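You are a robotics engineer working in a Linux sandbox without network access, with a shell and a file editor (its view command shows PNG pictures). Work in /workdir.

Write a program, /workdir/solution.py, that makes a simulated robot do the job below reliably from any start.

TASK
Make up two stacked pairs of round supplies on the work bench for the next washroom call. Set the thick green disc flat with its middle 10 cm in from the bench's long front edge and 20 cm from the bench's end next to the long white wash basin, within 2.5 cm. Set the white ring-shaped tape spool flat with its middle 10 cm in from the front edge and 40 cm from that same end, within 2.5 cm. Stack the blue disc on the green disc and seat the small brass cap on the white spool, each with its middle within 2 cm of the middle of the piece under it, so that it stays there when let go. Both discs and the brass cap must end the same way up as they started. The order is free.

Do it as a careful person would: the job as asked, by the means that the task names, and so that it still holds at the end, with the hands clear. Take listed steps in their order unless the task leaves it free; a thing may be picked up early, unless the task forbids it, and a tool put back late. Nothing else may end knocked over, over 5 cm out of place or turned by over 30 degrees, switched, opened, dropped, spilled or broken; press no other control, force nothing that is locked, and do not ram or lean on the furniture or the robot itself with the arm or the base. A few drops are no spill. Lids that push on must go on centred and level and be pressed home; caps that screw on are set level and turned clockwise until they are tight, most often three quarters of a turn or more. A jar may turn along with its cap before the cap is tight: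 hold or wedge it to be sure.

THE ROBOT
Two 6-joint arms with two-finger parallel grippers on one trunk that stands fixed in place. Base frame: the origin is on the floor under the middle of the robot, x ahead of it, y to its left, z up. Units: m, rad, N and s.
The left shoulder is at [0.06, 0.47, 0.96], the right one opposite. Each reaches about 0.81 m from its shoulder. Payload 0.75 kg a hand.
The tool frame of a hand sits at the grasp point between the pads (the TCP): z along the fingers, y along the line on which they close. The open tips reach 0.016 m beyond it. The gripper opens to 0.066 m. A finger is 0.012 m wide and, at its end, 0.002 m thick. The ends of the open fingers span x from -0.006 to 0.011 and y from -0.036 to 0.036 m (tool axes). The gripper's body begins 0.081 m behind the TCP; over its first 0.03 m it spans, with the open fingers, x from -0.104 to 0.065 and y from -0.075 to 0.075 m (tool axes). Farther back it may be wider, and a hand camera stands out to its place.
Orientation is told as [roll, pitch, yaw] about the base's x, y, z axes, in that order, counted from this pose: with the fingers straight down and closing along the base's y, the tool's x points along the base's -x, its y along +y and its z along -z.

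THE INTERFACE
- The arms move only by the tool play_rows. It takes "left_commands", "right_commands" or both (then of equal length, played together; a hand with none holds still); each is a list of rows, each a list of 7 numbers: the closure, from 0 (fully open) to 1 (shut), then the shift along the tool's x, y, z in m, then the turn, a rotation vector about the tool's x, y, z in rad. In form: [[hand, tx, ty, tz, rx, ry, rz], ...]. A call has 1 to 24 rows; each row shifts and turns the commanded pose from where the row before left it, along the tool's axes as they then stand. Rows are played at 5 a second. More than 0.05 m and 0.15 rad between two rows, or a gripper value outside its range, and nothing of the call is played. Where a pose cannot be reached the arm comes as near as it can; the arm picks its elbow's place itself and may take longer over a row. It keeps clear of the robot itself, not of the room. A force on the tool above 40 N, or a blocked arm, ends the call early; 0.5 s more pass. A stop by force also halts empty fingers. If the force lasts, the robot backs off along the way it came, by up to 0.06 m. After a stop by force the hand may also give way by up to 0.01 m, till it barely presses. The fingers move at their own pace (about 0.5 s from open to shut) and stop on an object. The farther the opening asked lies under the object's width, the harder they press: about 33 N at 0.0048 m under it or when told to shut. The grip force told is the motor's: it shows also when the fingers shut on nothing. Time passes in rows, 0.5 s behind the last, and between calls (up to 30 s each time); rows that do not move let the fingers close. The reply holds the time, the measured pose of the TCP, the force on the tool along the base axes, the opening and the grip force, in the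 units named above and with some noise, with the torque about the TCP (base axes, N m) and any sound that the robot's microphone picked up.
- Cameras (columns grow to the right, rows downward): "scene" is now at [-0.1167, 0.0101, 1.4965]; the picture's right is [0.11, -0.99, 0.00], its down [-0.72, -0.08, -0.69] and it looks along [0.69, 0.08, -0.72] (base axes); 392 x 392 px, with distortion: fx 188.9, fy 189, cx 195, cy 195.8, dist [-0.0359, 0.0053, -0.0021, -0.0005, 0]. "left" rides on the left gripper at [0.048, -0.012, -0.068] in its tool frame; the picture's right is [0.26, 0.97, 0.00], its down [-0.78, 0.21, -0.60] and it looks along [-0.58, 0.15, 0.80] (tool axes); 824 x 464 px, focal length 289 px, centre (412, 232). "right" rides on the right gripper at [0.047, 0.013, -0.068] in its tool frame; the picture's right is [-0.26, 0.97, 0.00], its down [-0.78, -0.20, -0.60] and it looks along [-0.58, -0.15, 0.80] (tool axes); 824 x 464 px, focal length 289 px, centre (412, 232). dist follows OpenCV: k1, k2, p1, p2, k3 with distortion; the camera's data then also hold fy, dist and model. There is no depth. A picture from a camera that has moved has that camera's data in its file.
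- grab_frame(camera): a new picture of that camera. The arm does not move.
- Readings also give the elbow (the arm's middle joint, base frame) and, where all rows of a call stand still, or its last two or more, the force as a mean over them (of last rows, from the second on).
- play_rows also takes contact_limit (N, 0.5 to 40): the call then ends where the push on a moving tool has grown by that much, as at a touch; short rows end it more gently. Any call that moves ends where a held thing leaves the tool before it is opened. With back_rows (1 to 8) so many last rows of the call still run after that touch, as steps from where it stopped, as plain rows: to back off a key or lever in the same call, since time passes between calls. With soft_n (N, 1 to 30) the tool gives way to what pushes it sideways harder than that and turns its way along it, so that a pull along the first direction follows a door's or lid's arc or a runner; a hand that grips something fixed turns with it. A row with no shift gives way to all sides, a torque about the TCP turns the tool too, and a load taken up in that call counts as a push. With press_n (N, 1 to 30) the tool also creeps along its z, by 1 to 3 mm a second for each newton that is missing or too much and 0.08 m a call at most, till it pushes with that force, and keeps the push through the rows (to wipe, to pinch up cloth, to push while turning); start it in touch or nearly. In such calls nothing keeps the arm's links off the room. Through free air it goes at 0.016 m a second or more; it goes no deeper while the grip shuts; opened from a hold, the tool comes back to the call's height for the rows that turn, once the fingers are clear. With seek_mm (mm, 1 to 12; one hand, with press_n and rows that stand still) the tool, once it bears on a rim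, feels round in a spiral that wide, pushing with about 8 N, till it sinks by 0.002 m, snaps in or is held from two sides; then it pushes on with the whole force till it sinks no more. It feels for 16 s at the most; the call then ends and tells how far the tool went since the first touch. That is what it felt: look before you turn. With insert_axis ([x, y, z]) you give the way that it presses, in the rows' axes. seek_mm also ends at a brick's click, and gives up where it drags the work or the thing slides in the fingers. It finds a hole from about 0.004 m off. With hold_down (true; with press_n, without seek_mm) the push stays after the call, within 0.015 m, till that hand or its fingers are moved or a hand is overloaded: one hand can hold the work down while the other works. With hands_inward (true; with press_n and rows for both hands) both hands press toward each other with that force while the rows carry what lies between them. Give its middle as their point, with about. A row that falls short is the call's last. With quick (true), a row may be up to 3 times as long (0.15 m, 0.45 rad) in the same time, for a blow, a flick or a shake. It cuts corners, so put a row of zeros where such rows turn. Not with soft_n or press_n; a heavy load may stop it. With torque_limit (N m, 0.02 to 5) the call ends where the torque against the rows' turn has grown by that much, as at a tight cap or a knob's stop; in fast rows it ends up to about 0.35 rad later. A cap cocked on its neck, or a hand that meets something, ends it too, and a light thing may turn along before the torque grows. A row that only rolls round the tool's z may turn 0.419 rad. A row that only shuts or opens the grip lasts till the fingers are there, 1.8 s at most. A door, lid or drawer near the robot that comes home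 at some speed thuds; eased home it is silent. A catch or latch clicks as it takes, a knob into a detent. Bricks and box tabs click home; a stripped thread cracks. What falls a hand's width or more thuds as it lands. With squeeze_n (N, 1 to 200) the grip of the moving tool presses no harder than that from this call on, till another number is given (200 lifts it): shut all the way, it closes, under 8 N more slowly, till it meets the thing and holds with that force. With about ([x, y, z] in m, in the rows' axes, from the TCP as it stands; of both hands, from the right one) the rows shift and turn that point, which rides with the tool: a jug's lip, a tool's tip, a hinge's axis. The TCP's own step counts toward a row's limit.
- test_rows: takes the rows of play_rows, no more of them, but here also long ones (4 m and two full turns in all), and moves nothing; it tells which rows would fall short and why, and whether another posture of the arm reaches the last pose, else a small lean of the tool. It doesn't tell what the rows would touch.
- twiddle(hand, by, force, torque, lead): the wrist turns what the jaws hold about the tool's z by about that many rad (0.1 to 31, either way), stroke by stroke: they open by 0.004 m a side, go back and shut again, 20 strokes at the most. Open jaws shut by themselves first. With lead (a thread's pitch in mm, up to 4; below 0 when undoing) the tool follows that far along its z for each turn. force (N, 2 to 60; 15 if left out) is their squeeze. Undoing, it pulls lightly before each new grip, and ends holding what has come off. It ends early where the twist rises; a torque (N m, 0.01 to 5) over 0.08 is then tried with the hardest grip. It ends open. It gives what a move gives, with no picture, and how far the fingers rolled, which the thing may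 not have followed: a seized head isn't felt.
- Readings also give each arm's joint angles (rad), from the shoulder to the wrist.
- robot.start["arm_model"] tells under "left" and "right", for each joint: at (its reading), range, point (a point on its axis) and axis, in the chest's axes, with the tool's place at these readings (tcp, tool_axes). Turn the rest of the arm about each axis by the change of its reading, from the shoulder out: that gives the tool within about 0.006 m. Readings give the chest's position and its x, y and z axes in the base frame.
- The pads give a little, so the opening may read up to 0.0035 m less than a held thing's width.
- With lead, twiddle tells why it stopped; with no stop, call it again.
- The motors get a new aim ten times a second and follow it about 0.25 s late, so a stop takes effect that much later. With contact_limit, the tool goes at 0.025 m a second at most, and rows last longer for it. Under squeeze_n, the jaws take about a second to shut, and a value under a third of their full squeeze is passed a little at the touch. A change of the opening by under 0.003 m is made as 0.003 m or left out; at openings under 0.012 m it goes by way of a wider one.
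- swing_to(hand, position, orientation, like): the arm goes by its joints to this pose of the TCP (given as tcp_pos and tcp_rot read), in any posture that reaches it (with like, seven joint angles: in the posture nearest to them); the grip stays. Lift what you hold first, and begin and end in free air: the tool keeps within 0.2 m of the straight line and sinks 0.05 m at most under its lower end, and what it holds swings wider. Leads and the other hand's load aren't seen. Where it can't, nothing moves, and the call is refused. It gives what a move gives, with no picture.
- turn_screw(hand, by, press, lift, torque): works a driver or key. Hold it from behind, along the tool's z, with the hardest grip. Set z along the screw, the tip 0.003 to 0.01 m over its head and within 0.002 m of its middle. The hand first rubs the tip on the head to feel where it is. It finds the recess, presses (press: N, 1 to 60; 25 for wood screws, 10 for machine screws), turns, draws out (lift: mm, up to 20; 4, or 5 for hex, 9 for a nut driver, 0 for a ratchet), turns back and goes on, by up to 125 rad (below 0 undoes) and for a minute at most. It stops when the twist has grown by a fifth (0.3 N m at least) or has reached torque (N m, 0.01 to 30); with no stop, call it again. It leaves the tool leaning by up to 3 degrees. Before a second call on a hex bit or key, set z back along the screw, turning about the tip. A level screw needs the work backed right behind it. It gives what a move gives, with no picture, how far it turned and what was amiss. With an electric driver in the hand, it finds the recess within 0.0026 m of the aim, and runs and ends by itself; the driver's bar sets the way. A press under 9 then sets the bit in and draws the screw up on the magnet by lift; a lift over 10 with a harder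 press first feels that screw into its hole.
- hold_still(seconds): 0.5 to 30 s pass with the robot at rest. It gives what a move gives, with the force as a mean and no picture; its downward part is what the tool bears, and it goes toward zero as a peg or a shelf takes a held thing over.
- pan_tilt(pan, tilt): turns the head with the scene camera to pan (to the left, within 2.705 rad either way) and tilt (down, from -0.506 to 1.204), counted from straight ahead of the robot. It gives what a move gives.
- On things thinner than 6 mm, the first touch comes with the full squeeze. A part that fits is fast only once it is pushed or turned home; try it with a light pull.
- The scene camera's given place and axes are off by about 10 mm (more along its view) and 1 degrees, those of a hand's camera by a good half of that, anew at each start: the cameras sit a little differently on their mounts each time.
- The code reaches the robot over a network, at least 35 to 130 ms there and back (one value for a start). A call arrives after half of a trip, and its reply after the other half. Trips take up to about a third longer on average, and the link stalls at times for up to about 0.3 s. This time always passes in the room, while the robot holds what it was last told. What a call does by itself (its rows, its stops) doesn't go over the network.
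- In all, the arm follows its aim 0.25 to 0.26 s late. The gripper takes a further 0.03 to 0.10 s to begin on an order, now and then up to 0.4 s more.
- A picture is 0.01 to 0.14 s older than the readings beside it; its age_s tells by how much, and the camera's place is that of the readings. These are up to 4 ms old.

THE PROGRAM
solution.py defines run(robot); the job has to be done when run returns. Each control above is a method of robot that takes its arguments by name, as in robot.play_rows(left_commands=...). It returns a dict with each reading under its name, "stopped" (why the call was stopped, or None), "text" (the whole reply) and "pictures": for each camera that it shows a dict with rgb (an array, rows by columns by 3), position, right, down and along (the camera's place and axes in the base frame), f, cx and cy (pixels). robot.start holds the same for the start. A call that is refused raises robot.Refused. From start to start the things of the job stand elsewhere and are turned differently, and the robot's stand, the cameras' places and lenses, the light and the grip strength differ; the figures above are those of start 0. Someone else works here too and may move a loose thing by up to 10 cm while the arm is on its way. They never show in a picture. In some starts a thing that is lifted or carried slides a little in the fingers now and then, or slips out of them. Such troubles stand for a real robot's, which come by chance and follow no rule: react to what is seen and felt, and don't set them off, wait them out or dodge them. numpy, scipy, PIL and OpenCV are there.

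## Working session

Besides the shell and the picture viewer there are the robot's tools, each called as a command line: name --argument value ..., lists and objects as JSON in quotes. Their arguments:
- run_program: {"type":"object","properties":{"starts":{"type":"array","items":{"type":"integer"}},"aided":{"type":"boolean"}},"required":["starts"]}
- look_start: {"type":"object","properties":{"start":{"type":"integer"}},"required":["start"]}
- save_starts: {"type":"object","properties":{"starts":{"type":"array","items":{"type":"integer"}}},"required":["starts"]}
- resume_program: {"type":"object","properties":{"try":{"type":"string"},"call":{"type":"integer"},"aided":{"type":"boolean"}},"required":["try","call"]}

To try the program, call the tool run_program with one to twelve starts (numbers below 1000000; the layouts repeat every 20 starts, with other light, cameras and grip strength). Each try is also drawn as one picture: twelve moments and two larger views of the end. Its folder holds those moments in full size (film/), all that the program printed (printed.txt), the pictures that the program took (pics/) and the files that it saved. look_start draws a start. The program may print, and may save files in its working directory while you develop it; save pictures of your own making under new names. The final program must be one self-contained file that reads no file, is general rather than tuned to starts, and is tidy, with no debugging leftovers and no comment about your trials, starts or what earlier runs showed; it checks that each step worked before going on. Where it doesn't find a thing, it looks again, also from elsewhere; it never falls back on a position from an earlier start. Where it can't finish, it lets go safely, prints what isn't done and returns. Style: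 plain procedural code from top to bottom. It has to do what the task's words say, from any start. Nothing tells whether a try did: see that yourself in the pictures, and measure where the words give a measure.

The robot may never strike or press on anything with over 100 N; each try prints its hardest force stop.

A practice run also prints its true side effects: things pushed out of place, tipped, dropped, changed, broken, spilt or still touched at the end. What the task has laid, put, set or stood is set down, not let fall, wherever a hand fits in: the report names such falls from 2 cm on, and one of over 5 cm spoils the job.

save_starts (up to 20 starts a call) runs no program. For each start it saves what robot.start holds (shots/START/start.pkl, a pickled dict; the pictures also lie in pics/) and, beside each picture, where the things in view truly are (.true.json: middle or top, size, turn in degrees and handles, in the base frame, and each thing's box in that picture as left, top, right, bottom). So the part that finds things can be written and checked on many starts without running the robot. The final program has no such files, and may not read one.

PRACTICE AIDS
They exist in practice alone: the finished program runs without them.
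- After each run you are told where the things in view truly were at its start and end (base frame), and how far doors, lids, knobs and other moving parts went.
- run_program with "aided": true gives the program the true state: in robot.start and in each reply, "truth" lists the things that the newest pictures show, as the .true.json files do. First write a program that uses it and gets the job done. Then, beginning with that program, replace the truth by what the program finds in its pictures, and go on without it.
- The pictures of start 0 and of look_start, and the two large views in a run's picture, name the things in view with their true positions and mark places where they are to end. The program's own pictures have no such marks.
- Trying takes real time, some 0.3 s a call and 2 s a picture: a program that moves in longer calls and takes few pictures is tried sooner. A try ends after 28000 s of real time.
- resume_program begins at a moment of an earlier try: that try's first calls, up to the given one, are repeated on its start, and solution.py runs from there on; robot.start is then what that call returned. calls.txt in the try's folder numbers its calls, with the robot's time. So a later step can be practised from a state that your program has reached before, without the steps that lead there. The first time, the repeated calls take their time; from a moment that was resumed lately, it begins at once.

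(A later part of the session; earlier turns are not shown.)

```bash
cd /workdir; cat dev/p_see.py
```

```text
# ---------------------------------------------------------------- pictures

def camera_rays(picture, pixels):
    """Unit rays through these pixels, in the camera's axes."""
    matrix = np.array([[picture["f"], 0, picture["cx"]], [0, picture.get("fy", picture["f"]), picture["cy"]], [0, 0, 1]])
    flat = cv2.undistortPoints(np.array(pixels, float).reshape(-1, 1, 2), matrix,
                               np.array(picture.get("dist", np.zeros(5)), float)).reshape(-1, 2)
    rays = np.c_[flat, np.ones(len(flat))]
    return rays / np.linalg.norm(rays, axis=1)[:, None]


def square_to_room(picture, guess, doubt, hidden=None):
    """The camera's axes, near the guess, in which the picture's straight lines run along the room's three axes."""
    grey = cv2.cvtColor(picture["rgb"], cv2.COLOR_RGB2GRAY)
    lines = cv2.createLineSegmentDetector().detect((255 * (grey / 255) ** 0.7).astype(np.uint8))[0]
    if lines is None:
        return guess
    lines = lines.reshape(-1, 4)
    length = np.hypot(*(lines[:, 2:] - lines[:, :2]).T)
    keep = length > picture["f"] / 16
    if hidden is not None:
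        keep &= sample(hidden, (lines[:, :2] + lines[:, 2:]) / 2) < 0.5
    if keep.sum() < 6:
        return guess
    ends = camera_rays(picture, lines[keep, :2]), camera_rays(picture, lines[keep, 2:])
    normals, middles = np.cross(*ends), ends[0] + ends[1]
    normals /= np.linalg.norm(normals, axis=1)[:, None]
    middles /= np.linalg.norm(middles, axis=1)[:, None]
    noise = 0.003 + 0.35 / np.minimum(length[keep], 200)
    axes, each = guess, np.arange(len(noise))
    for slack in np.r_[1.5 * doubt * 0.7 ** np.arange(10), 0, 0, 0]:
        across = np.sqrt(1 - np.minimum((middles @ axes.T) ** 2, 0.98))
        errors = normals @ axes.T / across
        nearest = np.abs(errors).argmin(axis=1)
        errors = errors[each, nearest]
        slopes = np.cross(normals @ axes.T, np.eye(3)[nearest]) / across[each, nearest][:, None]
        weights = 1 / noise ** 2 / (1 + (errors / (1.5 * noise + slack)) ** 2) ** 2
        axes = turn(-np.linalg.solve((slopes.T * weights) @ slopes + np.eye(3) / doubt ** 2,
                                     slopes.T @ (weights * errors) + turn_vector(axes @ guess.T) / doubt ** 2)) @ axes
    return axes


def sample(image, pixels):
    return ndimage.map_coordinates(image, [pixels[..., 1], pixels[..., 0]], order=1, mode="nearest")


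def project(view, points):
    seen = (points - view.position) @ view.axes
    return seen[..., :2] / np.maximum(seen[..., 2:], 0.005) * view.focal + view.centre


def likeness_maps(rgb):
    """For each piece, how much each pixel looks like it, once the colour cast is taken out."""
    image = cv2.GaussianBlur(rgb.astype(np.float32), (0, 0), 0.7)
    few = image[::4, ::4].reshape(-1, 3)
    few = few[few.mean(axis=1) >= np.median(few.mean(axis=1))]
    cast = np.median(few / (few.mean(axis=1)[:, None] + 1), axis=0)
    red, green, blue = cv2.split(image / (cast / cast.mean()))
    return {"green": (green - np.maximum(red, blue)) / (green + 12),
            "blue": (blue - np.maximum(red, green)) / (blue + 12),
            "cap": 0.7 * np.minimum(1.5 * (green - blue), red - blue) / (np.maximum(red, green) + 12),
            "spool": np.minimum(np.minimum(red, green), blue) / (np.median(few) + 60)}


def nearest_edges(image, pixels, normals, span):
    """How far out along each normal the image falls most steeply, and by how much it falls there."""
    steps = np.arange(-span - 1.5, span + 1.51, 0.5)
    profiles = sample(image, pixels[:, None] + steps[None, :, None] * normals[:, None])
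    falls = profiles[:, :-4] - profiles[:, 4:]
    steps = steps[2:-2]
    best = (falls * (1 - 0.5 * (steps / (span + 1)) ** 2))[:, 1:-1].argmax(axis=1) + 1
    before, peak, after = (falls[np.arange(len(best)), best + k] for k in (-1, 0, 1))
    fine = np.clip(0.5 * (before - after) / np.minimum(before - 2 * peak + after, -1e-6), -1, 1)
    return steps[best] + 0.5 * fine, peak


def border_points(view, corners, spacing):
    """Points along the closed line through the corners, with their outward normals in the picture."""
    pixels = project(view, corners)
    sides = np.roll(pixels, -1, axis=0) - pixels
    lengths = np.linalg.norm(sides, axis=1) + 1e-9
    walked = np.r_[0, np.cumsum(lengths)]
    count = int(np.clip(walked[-1] / spacing, 16, 120))
    stops = (np.arange(count) + 0.5) * walked[-1] / count
    side = np.searchsorted(walked, stops) - 1
    share = ((stops - walked[side]) / lengths[side])[:, None]
    points = corners[side] * (1 - share) + np.roll(corners, -1, axis=0)[side] * share
    normals = (sides[:, ::-1] * [1, -1] / lengths[:, None])[side]
    outward = np.sign(np.sum(normals * (project(view, points) - pixels.mean(axis=0))))
    return points, normals * outward


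# ---------------------------------------------------------------- the fingers in the picture

def finger_outline(side, opening, back):
    """The corners of a finger's outline as its camera sees it, from the tip to so far back (tool axes)."""
    inner = opening / 2
    return np.array([[-0.0052 - 0.33 * back, side * (inner + 0.08 * back), TIP - back],
                     [-0.0052, side * inner, TIP], [0.0052, side * inner, TIP],
                     [0.0052, side * (inner + 0.0008), TIP],
                     [0.0052 + 0.23 * back, side * (inner + 0.0008 + 0.32 * back), TIP - back]])


def tool_view(picture, eye, mount):
    return SimpleNamespace(position=eye, axes=mount, focal=picture["f"],
                           centre=np.array([picture["cx"], picture["cy"]]))


def finger_mask(arm, picture, opening):
    """The pixels that the fingers hide, with a margin."""
    mask = np.zeros(picture["rgb"].shape[:2], np.uint8)
    view = tool_view(picture, arm.eye, arm.mount)
    for side in (-1, 1):
        corners = project(view, finger_outline(side, opening, 0.03))
        for end, root in ((0, 1), (4, 3)):
            way = corners[end] - corners[root]
            corners[end] = corners[root] + 1500 * way / np.linalg.norm(way)
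        cv2.fillPoly(mask, [np.round(corners).astype(np.int32)], 1)
    margin = 9 if arm.eye_match else 61
    return cv2.dilate(mask, np.ones((margin, margin), np.uint8)).astype(np.float32)


def find_eye(arm, picture, opening):
    """Learn how the camera truly sits on the hand from where it sees the fingertips, if they show clearly."""
    dark = -np.log(cv2.GaussianBlur(picture["rgb"].mean(axis=2).astype(np.float32), (0, 0), 0.7) + 60)
    view = tool_view(picture, arm.eye, arm.mount)
    grid = np.mgrid[-70:71:1.5, -70:71:1.5].reshape(2, -1).T
    fingers = []
    for side in (-1, 1):
        points, normals = border_points(view, finger_outline(side, opening, 0.02), 3)
        keep = points[:, 2] > TIP - 0.019
        points, normals = points[keep], normals[keep]
        pixels = project(view, points) + grid[:, None]
        contrast = sample(dark, pixels - 4 * normals) - sample(dark, pixels + 4 * normals)
        fingers.append((points, normals, pixels[np.minimum(contrast, 0.3).mean(axis=1).argmax()]))
    points, normals, targets = (np.vstack(part) for part in zip(*fingers))
    strength = np.ones(len(points))
    for span in (8, 6, 4, 3, 2, 2):
        change = fit_shift(view, points, normals, targets, strength, span / 3, TIP * UP)[0]
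        back = turn(-change[3] * UP)
        view.position, view.axes = back @ (view.position - change[:3]), back @ view.axes
        pixels = project(view, points)
        offsets, fall = nearest_edges(dark, pixels, normals, span)
        targets, strength = pixels + offsets[:, None] * normals, np.clip(fall / 0.15, 0, 1)
    match = np.mean((np.abs(offsets) < 1.2) & (fall > 0.04))
    if match > max(0.88, arm.eye_match) and np.linalg.norm(view.position - arm.given_eye) < 0.03:
        arm.eye, arm.mount, arm.eye_match = view.position, view.axes, match


def fit_shift(view, points, normals, targets, strength, slack, middle=None):
    """The shift of the points (and their turn about the upright through middle) that lays them on the targets' edges."""
    change = np.zeros(4)
    for _ in range(4):
        sweep = np.zeros_like(points) if middle is None else np.cross(UP, points - middle)
        moved = points + change[:3] + change[3] * sweep
        pixels = project(view, moved)
        slopes = np.stack([np.sum((project(view, moved + 1e-5 * way) - pixels) * normals, axis=1) / 1e-5
                           for way in (*np.eye(3), sweep)], axis=1)
        errors = np.sum((targets - pixels) * normals, axis=1)
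        weights = strength / (1 + (errors / (slack if change.any() else 4 * slack)) ** 2)
        stiffness = (slopes.T * weights) @ slopes + np.diag([1e3, 1e3, 1e3, 3])
        change += np.linalg.solve(stiffness, slopes.T @ (weights * errors))
    return change, stiffness


# ---------------------------------------------------------------- the pieces in the picture

def hulls(view, name, place, yaw):
    """For each convex part of a piece, the corners on its silhouette."""
    found = []
    for part in PIECES[name].parts:
        corners = place + np.vstack([circle(*ring, yaw) for ring in part])
        found.append(corners[cv2.convexHull(project(view, corners).astype(np.float32), returnPoints=False)[:, 0]])
    return found


def outline(view, name, place, yaw):
    """Points on the edges of a piece, with the normals that lead off it."""
    piece, parts = PIECES[name], hulls(view, name, place, yaw)
    edges = []
    for part in parts:
        points, normals = border_points(view, part, 3)
        for other in parts:
            if other is not part:
                shape = project(view, other).astype(np.float32)
                free = [cv2.pointPolygonTest(shape, tuple(pixel), False) < 0 for pixel in project(view, points)]
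                points, normals = points[free], normals[free]
        edges.append((points, normals))
    if piece.hole:
        points, normals = border_points(view, place + circle(piece.hole, piece.height, 24), 3)
        edges.append((points, -normals))
    return [np.vstack(part) for part in zip(*edges)]


def in_sight(view, pixels):
    size = np.array(view.hidden.shape[::-1])
    return (pixels > 3).all(axis=-1) & (pixels < size - 4).all(axis=-1) & (sample(view.hidden, pixels) < 0.5)


def fit_piece(view, name, place, yaw):
    """Lay a piece's outline on the picture's edges, from a first guess. None if it does not lie on them."""
    piece, image = PIECES[name], view.maps[name]
    for span in (12, 9, 7, 5, 3, 2, 1.5, 1.5):
        points, normals = outline(view, name, place, yaw)
        pixels = project(view, points)
        size = np.ptp(pixels, axis=0).max()
        shown = in_sight(view, pixels)
        if shown.mean() < 0.3 or not 8 < size < 400 or (place - view.position) @ view.axes[:, 2] < 0.03:
            return None
        points, normals, pixels = points[shown], normals[shown], pixels[shown]
        span *= np.clip(size / 60, 0.5, 2) if span > 2 else 1
        offsets, fall = nearest_edges(image, pixels, normals, span)
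        offsets -= piece.bleed
        change, stiffness = fit_shift(view, points, normals, pixels + offsets[:, None] * normals,
                                      np.clip(fall / 0.1, 0, 1), max(0.6, span / 4), place if name == "cap" else None)
        place, yaw = place + change[:3], yaw + np.clip(change[3], -0.2, 0.2)
    inside, outside = (sample(image, pixels + way * normals) for way in (-2, 3))
    match = np.mean(np.clip(fall / 0.05, 0, 1) / (1 + (offsets / (0.8 + size / 150)) ** 4) * (inside > piece.cuts[0]))
    if match < 0.7 or np.median(inside - outside) < 0.15:
        return None
    distance = np.linalg.norm(place - view.position)
    doubt = np.sqrt(np.linalg.eigvalsh(np.linalg.inv(stiffness)[:3, :3])[-1]) + 0.01 * distance
    return SimpleNamespace(place=place, yaw=yaw, score=match * shown.mean() ** 0.3, doubt=doubt, distance=distance)


def blob_places(view, name):
    """Where a piece would have to be to make each patch of its colour."""
    piece = PIECES[name]
    for cut in piece.cuts:
        patches = ((view.maps[name] > cut) & (view.hidden < 0.5)).astype(np.uint8)
        for contour in cv2.findContours(patches, cv2.RETR_LIST, cv2.CHAIN_APPROX_NONE)[0]:
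            hull = cv2.convexHull(contour)
            moments = cv2.moments(hull)
            if moments["m00"] < 60 or cv2.contourArea(contour) < 0.6 * moments["m00"]:
                continue
            ray = camera_rays(view.picture, [moments["m10"] / moments["m00"], moments["m01"] / moments["m00"]])[0]
            solid_angle = (moments["m00"] + len(contour) / 2) * ray[2] ** 3 / view.focal ** 2
            ray = view.axes @ ray
            heights = [ring[1] for part in piece.parts for ring in part]
            face = np.pi * piece.width ** 2 / 4 * -ray[2] + piece.width * np.ptp(heights) * np.hypot(*ray[:2])
            if ray[2] < -0.15:
                yield view.position + ray * np.sqrt(face / solid_angle) - UP * (min(heights) + max(heights)) / 2


def on_the_bench(job, view, place, slack):
    """Whether a piece might stand here, as far as the bench is known."""
    low, high = (0.7, 1.0) if view.level is None else (view.level, view.level + PIECES["green"].height)
    if job.corner is not None:
        along, inward = bench_axes(job) @ (place - job.corner)
        if min(along, inward) < -slack or inward > 0.3 + slack:
            return False
    return low - slack < place[2] < high + slack and 0.4 < place[0] < 0.85


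def find_piece(job, view, name, expected):
    """The best fit for a piece, tried where it is expected and on the patches of its colour."""
    tried, fits = [], []
    for guess in [*expected, *blob_places(view, name)]:
        distance = np.linalg.norm(guess - view.position)
        fresh = all(np.linalg.norm(guess - other) > 0.03 * distance for other in tried)
        if name == view.held:
            likely = np.linalg.norm(guess - view.tcp) < 0.04
        else:
            likely = on_the_bench(job, view, guess, 0.01 + 0.15 * distance)
        if fresh and likely:
            tried.append(guess)
            fits += [fit_piece(view, name, guess, yaw) for yaw in ((0, 0.52) if name == "cap" else (0,))]
    fits = [fit for fit in fits if fit and (name == view.held or on_the_bench(job, view, fit.place, 0.008 + 2 * fit.doubt))
            and (fit.score > 0.75 or any(np.linalg.norm(fit.place - place) < 0.02 for place in expected))]
    return max(fits, key=lambda fit: fit.score, default=None)


def settle(job, view, name, fit):
    """Move a fit along the line of sight toward the level that the piece rests on, as far as that is surer."""
    ray = (fit.place - view.position) / fit.distance
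    on_bench = rest = fit.place + ray * (view.level - fit.place[2]) / ray[2]
    for other, place in job.places.items():
        on_top = on_bench + ray * PIECES[other].height / ray[2]
        beside = flat_distance(place, on_bench) > PIECES[other].radius + PIECES[name].radius
        higher = fit.place[2] > view.level + PIECES[other].height / 2
        fits_on = PIECES[other].width > PIECES[name].width and flat_distance(place, on_top) < PIECES[other].radius
        if fits_on and (higher or not beside):
            rest = on_top
    share = fit.doubt ** 2 / (fit.doubt ** 2 + (0.004 / ray[2]) ** 2)
    fit.place = fit.place + share * (rest - fit.place)
    fit.doubt = fit.doubt * np.sqrt(1 - share) + 0.01 * fit.distance


def take_view(job, arm):
    """A new picture from a hand's camera, with the true pose of that camera and of the tool."""
    picture = job.robot.grab_frame(camera=arm.hand)["pictures"][arm.hand]
    axes = camera_axes(picture) @ arm.given_mount.T
    tcp = np.array(picture["position"]) - axes @ arm.given_eye
    if arm.eye_match < 0.98 and arm.closure == 0:
        find_eye(arm, picture, opening_of(job, arm))
    hidden = finger_mask(arm, picture, opening_of(job, arm))
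    true_axes = square_to_room(picture, arm.twist @ axes @ arm.mount, arm.twist_doubt, hidden) @ arm.mount.T
    arm.twist, arm.twist_doubt = true_axes @ axes.T, 0.02
    view = tool_view(picture, tcp + true_axes @ arm.eye, true_axes @ arm.mount)
    view.picture, view.hidden, view.maps = picture, hidden, likeness_maps(picture["rgb"])
    view.tcp, view.tool, view.held, view.level = tcp, true_axes, arm.held, arm.level
    return view


def look(job, arm):
    """Take a view and find the pieces in it. Their known places give way to sharper or clearly different ones."""
    view = take_view(job, arm)
    view.found = {}
    for name in sorted(PIECES, key=lambda name: name != arm.held):
        expected = [job.last_seen[name]] if name in job.last_seen else []
        fit = find_piece(job, view, name, [view.tcp + view.tool @ arm.held_at] if name == arm.held else expected)
        if fit:
            view.found[name] = fit
            for hull in hulls(view, name, fit.place, fit.yaw):
                corners = np.round(project(view, hull)).astype(np.int32)
                cv2.fillPoly(view.hidden, [corners], 1)
                cv2.polylines(view.hidden, [corners], True, 1, 7)
    standing = {name: fit for name, fit in view.found.items() if name != arm.held}
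    if arm.level is None:
        heights = [fit.place[2] for name, fit in standing.items() if name != "cap"]
        if not heights:
            return view
        view.level = arm.level = float(np.median(heights))
    for name, fit in reversed(standing.items()):
        settle(job, view, name, fit)
        if (name not in job.places or fit.doubt < job.doubts[name] + 0.002
                or flat_distance(fit.place, job.places[name]) > 0.004 + 2.5 * fit.doubt):
            job.places[name], job.last_seen[name], job.doubts[name] = fit.place, fit.place, fit.doubt
    return view


# ---------------------------------------------------------------- the bench in the picture

def bench_axes(job):
    """The ways along the bench's front edge, away from the basin, and inward from that edge."""
    return np.array([job.along, np.cross(job.along, UP)])


def find_edge(view, start, outward, stretch):
    """Sweep the stretch from a start on the bench's top outward: where it first lies along an edge, or None."""
    steps = np.arange(0, 0.45, 0.001)
    pixels = project(view, start + steps[:, None, None] * outward + np.linspace(0, 1, 60)[:, None] * stretch)
    image = np.log(cv2.GaussianBlur(view.picture["rgb"].astype(np.float32), (0, 0), 0.8) + 20)
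    colours = np.stack([sample(channel, pixels) for channel in cv2.split(image)], axis=-1)
    shown = in_sight(view, pixels)
    strengths = []
    for near, far, both in zip(colours, colours[4:], shown[:-4] & shown[4:]):
        if both.sum() >= 15:
            strengths.append(np.percentile(np.abs(far - near)[both].max(axis=1), 40))
        elif len(strengths) < 20:
            strengths.append(0.0)
        else:
            break
    for index, strength in enumerate(strengths[:-4]):
        if strength > 0.15 and strength >= max(strengths[index:index + 4]):
            return start + steps[index + 2] * outward + stretch / 2
    return None


def measure_bench(job, arm, view):
    """Note where this view shows the bench's front edge and its end, and set the goals by all such points."""
    if view.level is None or not job.places:
        return
    xs, ys, _ = np.array(list(job.places.values())).T
    beside = np.clip(view.position[1], ys.min(), max(ys.min(), ys.max() - 0.15))
    front = find_edge(view, np.array([xs.min(), beside, view.level]), np.array([-1.0, 0, 0]), np.array([0, 0.15, 0]))
    if front is not None:
        job.front_points.append(front)
    if not job.front_points:
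        return
    fronts = np.array(job.front_points)
    middle = np.median(fronts, axis=0)
    if arm.hand == "right":
        end = find_edge(view, np.array([middle[0] + 0.012, ys.min(), view.level]), np.array([0, -1.0, 0]),
                        np.array([0.1, 0, 0]))
        if end is not None:
            job.end_points.append(end)
    if job.end_points:
        offsets = fronts - middle
        job.along = np.array([offsets[:, 0] @ offsets[:, 1] / (offsets[:, 1] @ offsets[:, 1] + 0.02), 1, 0])
        job.along /= np.linalg.norm(job.along)
        job.corner = middle + job.along * (job.along @ (np.median(job.end_points, axis=0) - middle))
        job.goals = {lower: job.corner + [from_end, FROM_FRONT] @ bench_axes(job) for lower, _, from_end in STACKS}
```

```bash
cd /workdir; cat dev/p_do.py; cat dev/dbg.py; cat dev/build.sh
```

```text
# ---------------------------------------------------------------- planning

def grasp_pose(name, place, tilt, yaw):
    """The tool's pose with its fingertips low at both sides of a piece, a little past its middle."""
    axes = tool_axes(tilt, yaw)
    lean = np.sin(tilt) * np.array([0.006 * np.cos(yaw), 0.006 * np.sin(yaw), 0.0052])
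    return place + lean + UP * PIECES[name].tip_gap - TIP * axes[:, 2], axes


def raised(pose, up, back=0.0):
    """The pose lifted by up, and drawn back along the fingers by back."""
    return pose[0] + up * UP - back * pose[1][:, 2], pose[1]


def hover(pose):
    return raised(pose, 0.065 + 0.05 * pose[1][2, 2], 0.05)


def open_width(name):
    return min(FULL_OPENING, PIECES[name].width + 0.022)


def hand_points(opening):
    """Points on the outside of the fingers, and on the lowest parts of the hand and its camera (tool axes)."""
    fingers = [[across * (0.0052 + 0.33 * back), side * (opening / 2 + 0.001 + outer * 0.33 * back), TIP - back]
               for back in np.arange(0, 0.061, 0.006) for side in (-1, 1) for across in (-1, 1) for outer in (0, 1)]
    rail = [[0.03, y, z] for y in np.linspace(-0.08, 0.08, 9) for z in (-0.06, -0.08, -0.1)]
    camera = [[x, y, z] for x, z in ((0.045, -0.062), (0.065, -0.072), (0.068, -0.09), (0.068, -0.11))
              for y in (-0.028, 0, 0.028)]
    return np.array(fingers + rail + camera)


def best_yaw(arm, name, place, tilt, places):
    """The cost and yaw of the best grasp at this tilt: within reach and clear of the other pieces."""
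    points = hand_points(open_width(name))
    others = [(PIECES[other], spot) for other, spot in places.items()
              if other != name and flat_distance(spot, place) > 0.02]
    bearing = np.arctan2(place[1] - arm.shoulder[1], place[0] - arm.shoulder[0])
    options = [(np.inf, bearing)]
    for swerve in np.radians(np.arange(-90, 91, 15)):
        pose = grasp_pose(name, place, tilt, bearing + swerve)
        stretch = max(np.linalg.norm(wrist_of(arm, on_the_way)) for on_the_way in (pose, hover(pose))) / arm.reach
        hand = pose[0] + points @ pose[1].T
        gap = min((np.maximum(np.hypot(*(hand - spot)[:, :2].T) - piece.radius, hand[:, 2] - spot[2] - piece.height).min()
                   for piece, spot in others), default=1.0)
        if stretch < MOST_STRETCH and gap > 0.002:
            cost = (max(0, stretch - 0.92) / 0.03) ** 2 + (max(0, 0.014 - gap) / 0.004) ** 2 + (swerve / 0.7) ** 2
            options.append((cost, bearing + swerve))
    return min(options)


def plan_carry(job, name, origin, target, places):
    """The hand, tilt and yaws that carry a piece best from origin to target, or None."""
    plans = []
    for arm in job.arms.values():
        if max(flat_distance(origin, arm.shoulder), flat_distance(target, arm.shoulder)) > arm.reach + arm.hand_length:
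            continue
        for tilt in np.radians(np.arange(20, 51, 5)):
            (cost_up, yaw_up), (cost_down, yaw_down) = (best_yaw(arm, name, end, tilt, places) for end in (origin, target))
            cost = cost_up + cost_down + 2 * ((tilt - 0.35) / 0.3) ** 2
            if cost < np.inf:
                plans.append(SimpleNamespace(cost=cost, arm=arm, name=name, origin=origin, target=target, tilt=tilt,
                                             yaw_up=yaw_up, yaw_down=yaw_down, support=None, final=False))
    return min(plans, key=lambda plan: plan.cost, default=None)


def at_goal(job, lower):
    return lower in job.places and flat_distance(job.places[lower], job.goals[lower]) < 0.013


def stacked(job, lower, upper):
    return lower in job.places and upper in job.places and flat_distance(job.places[lower], job.places[upper]) < 0.011


def finished(job, name):
    return any(at_goal(job, lower) and (name == lower or name == upper and stacked(job, lower, upper))
               for lower, upper, _ in STACKS)


def destination(job, name):
    """Where a piece is to end, and on what."""
    for lower, upper, _ in STACKS:
        if name == upper:
            below = job.places[lower] if at_goal(job, lower) else job.goals[lower]
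            return below + UP * PIECES[lower].height, lower
    return job.goals[name], None


def crowding(job, name, place, room):
    """The other pieces that would be nearer than room to this one at that place."""
    return [other for other, spot in job.places.items()
            if other != name and flat_distance(spot, place) < PIECES[name].radius + PIECES[other].radius + room]


def lying_on(job, name):
    return [other for other in crowding(job, name, job.places[name], -0.006) if PIECES[other].width < PIECES[name].width]


def shoulder_distance(job, place):
    return min(flat_distance(place, arm.shoulder) for arm in job.arms.values())


def free_spots(job, name, origin):
    """Places on the bench where a piece is in nobody's way, the handiest first."""
    target = destination(job, name)[0]
    spots = [job.corner + [along, inward] @ bench_axes(job)
             for along in np.arange(0.06, 0.7, 0.02) for inward in np.arange(0.05, 0.15, 0.02)]
    spots = [spot for spot in spots if not crowding(job, name, spot, 0.035) and flat_distance(spot, origin) > 0.025
             and all(flat_distance(spot, goal) > 0.085 for goal in job.goals.values())
             and shoulder_distance(job, spot) < 0.69]
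    return sorted(spots, key=lambda spot: flat_distance(spot, origin) + 0.5 * flat_distance(spot, target)
                  + 2 * max(0, shoulder_distance(job, spot) - 0.65))


def plan_aside(job, name):
    """A plan to set a piece aside, at a spot from where it can go on to its end with ease."""
    origin, (target, support) = job.places[name], destination(job, name)
    later = {**job.places, **job.goals} if support else job.places
    plans = []
    for spot in free_spots(job, name, origin)[:30]:
        plan = plan_carry(job, name, origin, spot, job.places)
        onward = plan and plan_carry(job, name, spot, target, later)
        if onward:
            plans.append((plan.cost + onward.cost + 20 * flat_distance(origin, spot), len(plans), plan))
        if len(plans) == 8:
            break
    return min(plans)[2] if plans else None


def plan_home(job, name):
    """A plan to bring a piece to its end, if all is ready there."""
    target, support = destination(job, name)
    if (support and not at_goal(job, support)) or set(crowding(job, name, target, 0.02)) - {support}:
        return None
    plan = plan_carry(job, name, job.places[name], target, job.places)
    if plan is None or plan.cost > 8 + 10 * job.asides[name]:
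        return None
    plan.support, plan.final = support, True
    return plan


def next_plan(job):
    """What to carry next. Far pieces come nearer first, while the bench is free for a flat hand."""
    lowers, uppers, _ = zip(*STACKS)
    open_names = [name for name in lowers + uppers if name in job.places and not finished(job, name)]
    loose = [name for name in open_names if not lying_on(job, name)]
    far = [name for name in loose if name in uppers and shoulder_distance(job, job.places[name]) > 0.715]
    in_the_way = [other for name in open_names if name in lowers
                  for other in lying_on(job, name) + crowding(job, name, job.goals[name], 0.02) if other in loose]
    ready = [name for name in loose if name in lowers or at_goal(job, destination(job, name)[1])]
    for planner, names in ((plan_aside, far), (plan_home, loose), (plan_aside, in_the_way + ready + loose)):
        for name in names:
            plan = planner(job, name)
            if plan:
                return plan
    return None


# ---------------------------------------------------------------- the steps

def overview_pose(hand, position, tilt):
    """A pose that has the front edge of the bench run across the hand's picture."""
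    return np.array(position), tool_axes(tilt, -0.26 if hand == "left" else 0.26)


def rest_pose(hand):
    return overview_pose(hand, (0.36, 0.38 if hand == "left" else -0.38, 1.12), 0.35)


def rest(job, arm):
    if not arm.resting:
        move(job, arm, rest_pose(arm.hand), tolerance=0.03)
        arm.resting = True


def make_room(job, arm):
    for other in job.arms.values():
        if other is not arm:
            rest(job, other)


def get_ready(job):
    """Bring both hands to rest by a move that also tells what pose is commanded."""
    for arm in job.arms.values():
        position, axes = rest_pose(arm.hand)
        angles = Rotation.from_matrix(axes @ FINGERS_DOWN).as_euler("xyz")
        try:
            job.reading = job.robot.swing_to(hand=arm.hand, position=position.tolist(), orientation=angles.tolist())
            arm.aim = read_pose(job.reading, arm.hand) if job.reading["stopped"] else (position, axes)
        except job.robot.Refused:
            rest(job, arm)
        set_opening(job, arm, FULL_OPENING)
        arm.resting = True


def survey(job):
    """Find all pieces anew, and the bench if it isn't known yet, from as many viewpoints as it takes."""
    job.places = {}
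    bench_known = job.corner is not None
    for count, (hand, position, tilt) in enumerate(VIEWPOINTS, 1):
        arm = job.arms[hand]
        make_room(job, arm)
        move(job, arm, overview_pose(hand, position, tilt), tolerance=0.03)
        view = look(job, arm)
        if not bench_known:
            measure_bench(job, arm, view)
        ready = bench_known or (min(len(job.front_points), len(job.end_points)) >= 2
                                and all(arm.eye_match for arm in job.arms.values()))
        if count >= 2 and ready and len(job.places) == len(PIECES):
            return
    if job.corner is None:
        raise Trouble("the bench's corner is not to be seen")


def sighting(view, name):
    if name not in view.found:
        raise Trouble(f"the {PIECES[name].label} is not where it was")
    return view.found[name].place


def pick_up(job, plan):
    """Grip a piece. False if it turns out to stand elsewhere, so that the plan has to be made again."""
    arm, name = plan.arm, plan.name
    make_room(job, arm)
    pose = grasp_pose(name, plan.origin, plan.tilt, plan.yaw_up)
    move(job, arm, hover(pose))
    set_opening(job, arm, open_width(name))
    for up, back in ((0.012, 0.018), (0, 0)):
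        place = sighting(look(job, arm), name)
        if flat_distance(place, plan.origin) > 0.012:
            move(job, arm, hover(pose))
            return False
        pose = grasp_pose(name, place, plan.tilt, plan.yaw_up)
        move(job, arm, raised(pose, up, back), tolerance=0.003, step=0.01)
    for _ in range(3):
        view = look(job, arm)
        place = sighting(view, name)
        pose = grasp_pose(name, place, plan.tilt, plan.yaw_up)
        if np.linalg.norm(pose[0] - view.tcp) < 0.0035:
            break
        if flat_distance(pose[0], view.tcp) > 0.012:
            raise Trouble(f"the {PIECES[name].label} is not between the fingers")
        move(job, arm, pose, tolerance=0.002, step=0.01)
    arm.level = place[2] - sum(PIECES[other].height for other in job.places if name in lying_on(job, other))
    set_opening(job, arm, 0)
    if not grips(job, arm, name):
        raise Trouble(f"the fingers missed the {PIECES[name].label}")
    arm.held, arm.held_at = name, view.tool.T @ (place - view.tcp) * [1, 0, 1]
    del job.places[name]
    return True


def holding_pose(arm, place, tilt, yaw):
    """The tool's pose that brings the held piece to this place."""
    axes = tool_axes(tilt, yaw)
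    return place - axes @ arm.held_at, axes


def carry_height(job, arm, origin, target):
    """How high the held piece has to go: low, but over all that stands along its way."""
    way = np.linspace(origin, target, 30)
    near = {other for point in way for other in crowding(job, arm.held, point, 0.03)}
    tops = [job.places[other][2] + PIECES[other].height + 0.014 for other in near]
    return max([arm.level + 0.02] + tops)


def carry(job, plan):
    """Lift the held piece a little, and bring it over its target."""
    arm = plan.arm
    origin = tcp_of(job, arm) + tool_axes(plan.tilt, plan.yaw_up) @ arm.held_at
    height = carry_height(job, arm, origin, plan.target)
    lifted = raised(holding_pose(arm, origin, plan.tilt, plan.yaw_up), 0.75 * (height - origin[2]), 0.3 * (height - origin[2]))
    move(job, arm, lifted, tolerance=0.005, step=0.01)
    move(job, arm, holding_pose(arm, np.r_[plan.target[:2], height], plan.tilt, plan.yaw_down), tolerance=0.006, step=0.015)


def aim_held(job, plan):
    """See how the held piece sits in the hand now, and where exactly it is to go."""
    arm = plan.arm
    view = look(job, arm)
    if arm.held in view.found:
        arm.held_at = view.tool.T @ (view.found[arm.held].place - view.tcp)
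    if plan.support:
        top = sighting(view, plan.support) + UP * PIECES[plan.support].height
        if flat_distance(top, plan.target) > 0.015:
            raise Trouble(f"the {PIECES[plan.support].label} has been moved")
        plan.target = top
    else:
        plan.target = np.r_[plan.target[:2], arm.level]
    if set(crowding(job, arm.held, plan.target, 0.005)) - {plan.support}:
        raise Trouble(f"the place for the {PIECES[arm.held].label} is taken")
    return plan.target - view.tcp - view.tool @ arm.held_at


def touch_down(job, arm, gap):
    """Lower the held piece by the gap under it, and on till it bears."""
    for depth in [gap + 0.004] + [0.005] * 3:
        position, axes = read_pose(job.reading, arm.hand)
        move_once(job, arm, (position - depth * UP, axes), 0.005, trim=False, in_free_air=False)
        if position[2] - tcp_of(job, arm)[2] < depth - 0.003:
            break
    relax(job, arm)


def let_go(job, arm, opening):
    """Open the fingers and draw the hand back up."""
    arm.held = None
    set_opening(job, arm, opening)
    position, axes = read_pose(job.reading, arm.hand)
    pose = position, arm.twist @ axes
    if arm.level is not None and position[2] < arm.level + 0.07:
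        move(job, arm, raised(pose, 0.02, 0.01), step=0.01)
        move(job, arm, hover(pose), step=0.015)
    set_opening(job, arm, FULL_OPENING)


def put_down(job, plan):
    """Centre the held piece just over its target, set it down and see that it stays there."""
    arm, name = plan.arm, plan.name
    way = aim_held(job, plan)
    for _ in range(3):
        move(job, arm, holding_pose(arm, plan.target + 0.006 * UP, plan.tilt, plan.yaw_down), tolerance=0.002, step=0.01)
        way = aim_held(job, plan)
        if np.hypot(*way[:2]) < (0.0025 if plan.support else 0.005):
            break
    touch_down(job, arm, max(0.0, -way[2]))
    job.last_seen[name] = plan.target
    let_go(job, arm, open_width(name))
    sighting(look(job, arm), name)


def recover(job):
    """Set down what a hand still holds, on a free spot if it can get there, and open the hands."""
    for arm in job.arms.values():
        if arm.held:
            here = tcp_of(job, arm) + arm.twist @ read_pose(job.reading, arm.hand)[1] @ arm.held_at
            try:
                carry_aside(job, arm, here)
            except Trouble as trouble:
                print(f"Note: {trouble}.")
        if arm.held:
            touch_down(job, arm, max(0.0, tcp_of(job, arm)[2] - arm.level - 0.02))
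        if not arm.resting:
            let_go(job, arm, max(opening_of(job, arm) + 0.022, 0.05))


def carry_aside(job, arm, here):
    tool = arm.twist @ read_pose(job.reading, arm.hand)[1][:, 2]
    tilt, yaw = np.arccos(-tool[2]), np.arctan2(tool[1], tool[0])
    for spot in free_spots(job, arm.held, here):
        cost, yaw_down = best_yaw(arm, arm.held, spot, tilt, job.places)
        if cost < 6:
            plan = SimpleNamespace(arm=arm, name=arm.held, target=spot, tilt=tilt, yaw_up=yaw, yaw_down=yaw_down, support=None)
            carry(job, plan)
            put_down(job, plan)
            return


def inspect(job):
    """Look at each stack afresh from close by."""
    for lower, upper, _ in STACKS:
        place = job.places.pop(lower) + UP * PIECES[lower].height
        del job.places[upper]
        arm = min(job.arms.values(), key=lambda arm: flat_distance(place, arm.shoulder))
        bearing = np.arctan2(place[1] - arm.shoulder[1], place[0] - arm.shoulder[0])
        make_room(job, arm)
        move(job, arm, raised(grasp_pose(upper, place, 0.6, bearing), 0.02, 0.08))
        view = look(job, arm)
        sighting(view, lower)
        sighting(view, upper)


def work(job):
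    """Carry piece after piece, till a fresh look shows that all is in place or that nothing more can be done."""
    checked = False
    for _ in range(30):
        plan = next_plan(job) if job.places else None
        if plan is None and checked:
            return
        try:
            checked = plan is None
            if plan is None and job.places and all(finished(job, name) for name in PIECES):
                inspect(job)
            elif plan is None:
                survey(job)
                checked = not all(finished(job, name) for name in PIECES)
            elif pick_up(job, plan):
                carry(job, plan)
                put_down(job, plan)
                job.asides[plan.name] += not plan.final
        except Trouble as trouble:
            print(f"Note: {trouble}.")
            recover(job)
            job.places, checked = {}, False


def run(robot):
    job = SimpleNamespace(
        robot=robot, reading=robot.start, arms={hand: describe_arm(robot.start, hand) for hand in HANDS},
        places={}, doubts={}, last_seen={}, front_points=[], end_points=[], corner=None, along=None, goals={},
        asides=dict.fromkeys(PIECES, 0))
    try:
        get_ready(job)
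        work(job)
        for arm in job.arms.values():
            rest(job, arm)
    except (Trouble, robot.Refused) as trouble:
        print(f"Stopped: {trouble}.")
    left_over = [piece.label for name, piece in PIECES.items() if not (job.goals and finished(job, name))]
    print("Not in place: " + ", ".join(left_over) + "." if left_over else "Both stacks are in place.")


# ---- debugging wrappers
import pickle, traceback
np.set_printoptions(precision=1,suppress=True,linewidth=220)
NM={'rim block':'green','cistern tablet':'blue','thread tape spool':'spool','brass stop end':'cap'}
LOG=[];OUT=[]
def say(*a): OUT.append(' '.join(str(x) for x in a))
def _wrap():
    g=globals();o={k:g[k] for k in('move_once','look','next_plan','relax','set_opening','run','measure_bench')}
    def move_once(job,arm,target,step,trim,in_free_air=True):
        h=arm.hand;q0=joints_of(job,arm,read_pose(job.reading,h));p0=tcp_of(job,arm)
        st=o['move_once'](job,arm,target,step,trim,in_free_air);q=joints_of(job,arm,read_pose(job.reading,h))
        if q[2]<.75: say('      dq',(q-q0)[[1,2,4]]*1e3,'lag',(q-joints_of(job,arm,arm.aim))[[1,2,4]]*1e3,'rise',arm.lag_rising[[1,2,4]]*1e3,'fall',arm.lag_falling[[1,2,4]]*1e3)
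        say('  %5.1f move'%job.reading['clock'],h[0],target[0]*1e3,'trim' if trim else '' if in_free_air else 'TOUCH %s'%((tcp_of(job,arm)-p0)*1e3),'err',(tcp_of(job,arm)-target[0])*1e3,'elb %.2f'%job.reading[h+'_joint angles'][3],'F',job.reading[h+'_wrist_force'],'op',job.reading[h+'_opening'],(st or '')[:70],job.reading.get('sound') or '')
        return st
    def relax(job,arm):
        b=tcp_of(job,arm);o['relax'](job,arm);say('        relax',(tcp_of(job,arm)-b)*1e3,job.reading[arm.hand+'_wrist_force'],job.reading['stopped'] or '')
    def set_opening(job,arm,w):
        b=tcp_of(job,arm);o['set_opening'](job,arm,w);say('        opening',round(w,4),opening_of(job,arm),job.reading[arm.hand+'_grasp_force'],(tcp_of(job,arm)-b)*1e3,job.reading['stopped'] or '')
    def look(job,arm):
        gf=job.robot.grab_frame;box={}
        class R:
            def grab_frame(s,camera): box['r']=gf(camera=camera);return box['r']
        real=job.robot;job.robot=R()
        pre=pickle.dumps((arm,job.reading,job.places,job.doubts,job.last_seen,job.corner,job.along))
        try: v=o['look'](job,arm)
        finally: job.robot=real
        T={NM[t['name']]:np.r_[t['centre'][:2],t['foot_top_z'][0]] for t in box['r'].get('truth',[]) if t['name'] in NM}
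        LOG.append(dict(pre=pre,p=v.picture,T=T))
        s=''
        for n,f in v.found.items(): s+=' |%s %s%s %.2f d%.0f'%(n,np.round(f.place*1e3).astype(int),np.round((f.place-T[n])*1e3).astype(int) if n in T else '',f.score,f.doubt*1e3)
        if arm.held in v.found: s+=' held_at %s'%(v.tool.T@(v.found[arm.held].place-v.tcp)*1e3)
        say('        LOOK',len(LOG)-1,arm.hand[0],'tw',np.degrees(turn_vector(arm.twist)),'eye %.2f'%arm.eye_match,s)
        return v
    def measure_bench(job,arm,view):
        o['measure_bench'](job,arm,view);say('        bench',np.array(job.front_points).reshape(-1,3)[:,0]*1e3,np.array(job.end_points).reshape(-1,3)[:,1]*1e3,{k:v*1e3 for k,v in job.goals.items()})
    def next_plan(job):
        p=o['next_plan'](job)
        say('PLAN',p and (p.name,p.arm.hand,p.origin*1e3,p.target*1e3,p.support,'tilt %.0f yaw %.0f %.0f cost %.1f'%(*np.degrees([p.tilt,p.yaw_up,p.yaw_down]),p.cost)))
        return p
    def run(robot):
        try: o['run'](robot)
        finally:
            open('trace.txt','w').write('\n'.join(OUT)+'\n');pickle.dump(LOG,open('log.pkl','wb'))
    import builtins
    def pr(*a): say('PRINT',*a);builtins.print(*a)
    g.update(move_once=move_once,look=look,next_plan=next_plan,relax=relax,set_opening=set_opening,run=run,measure_bench=measure_bench,print=pr)
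_wrap()
#!/bin/bash
cd /workdir
if [ "$1" = final ]; then cat dev/p_head.py dev/p_arm.py dev/p_see.py dev/p_do.py > solution.py
else cat dev/p_head.py dev/p_arm.py dev/p_see.py dev/p_do.py dev/dbg.py > solution.py; fi
python3 -c "import solution" && wc -l solution.py; rm -rf __pycache__
```

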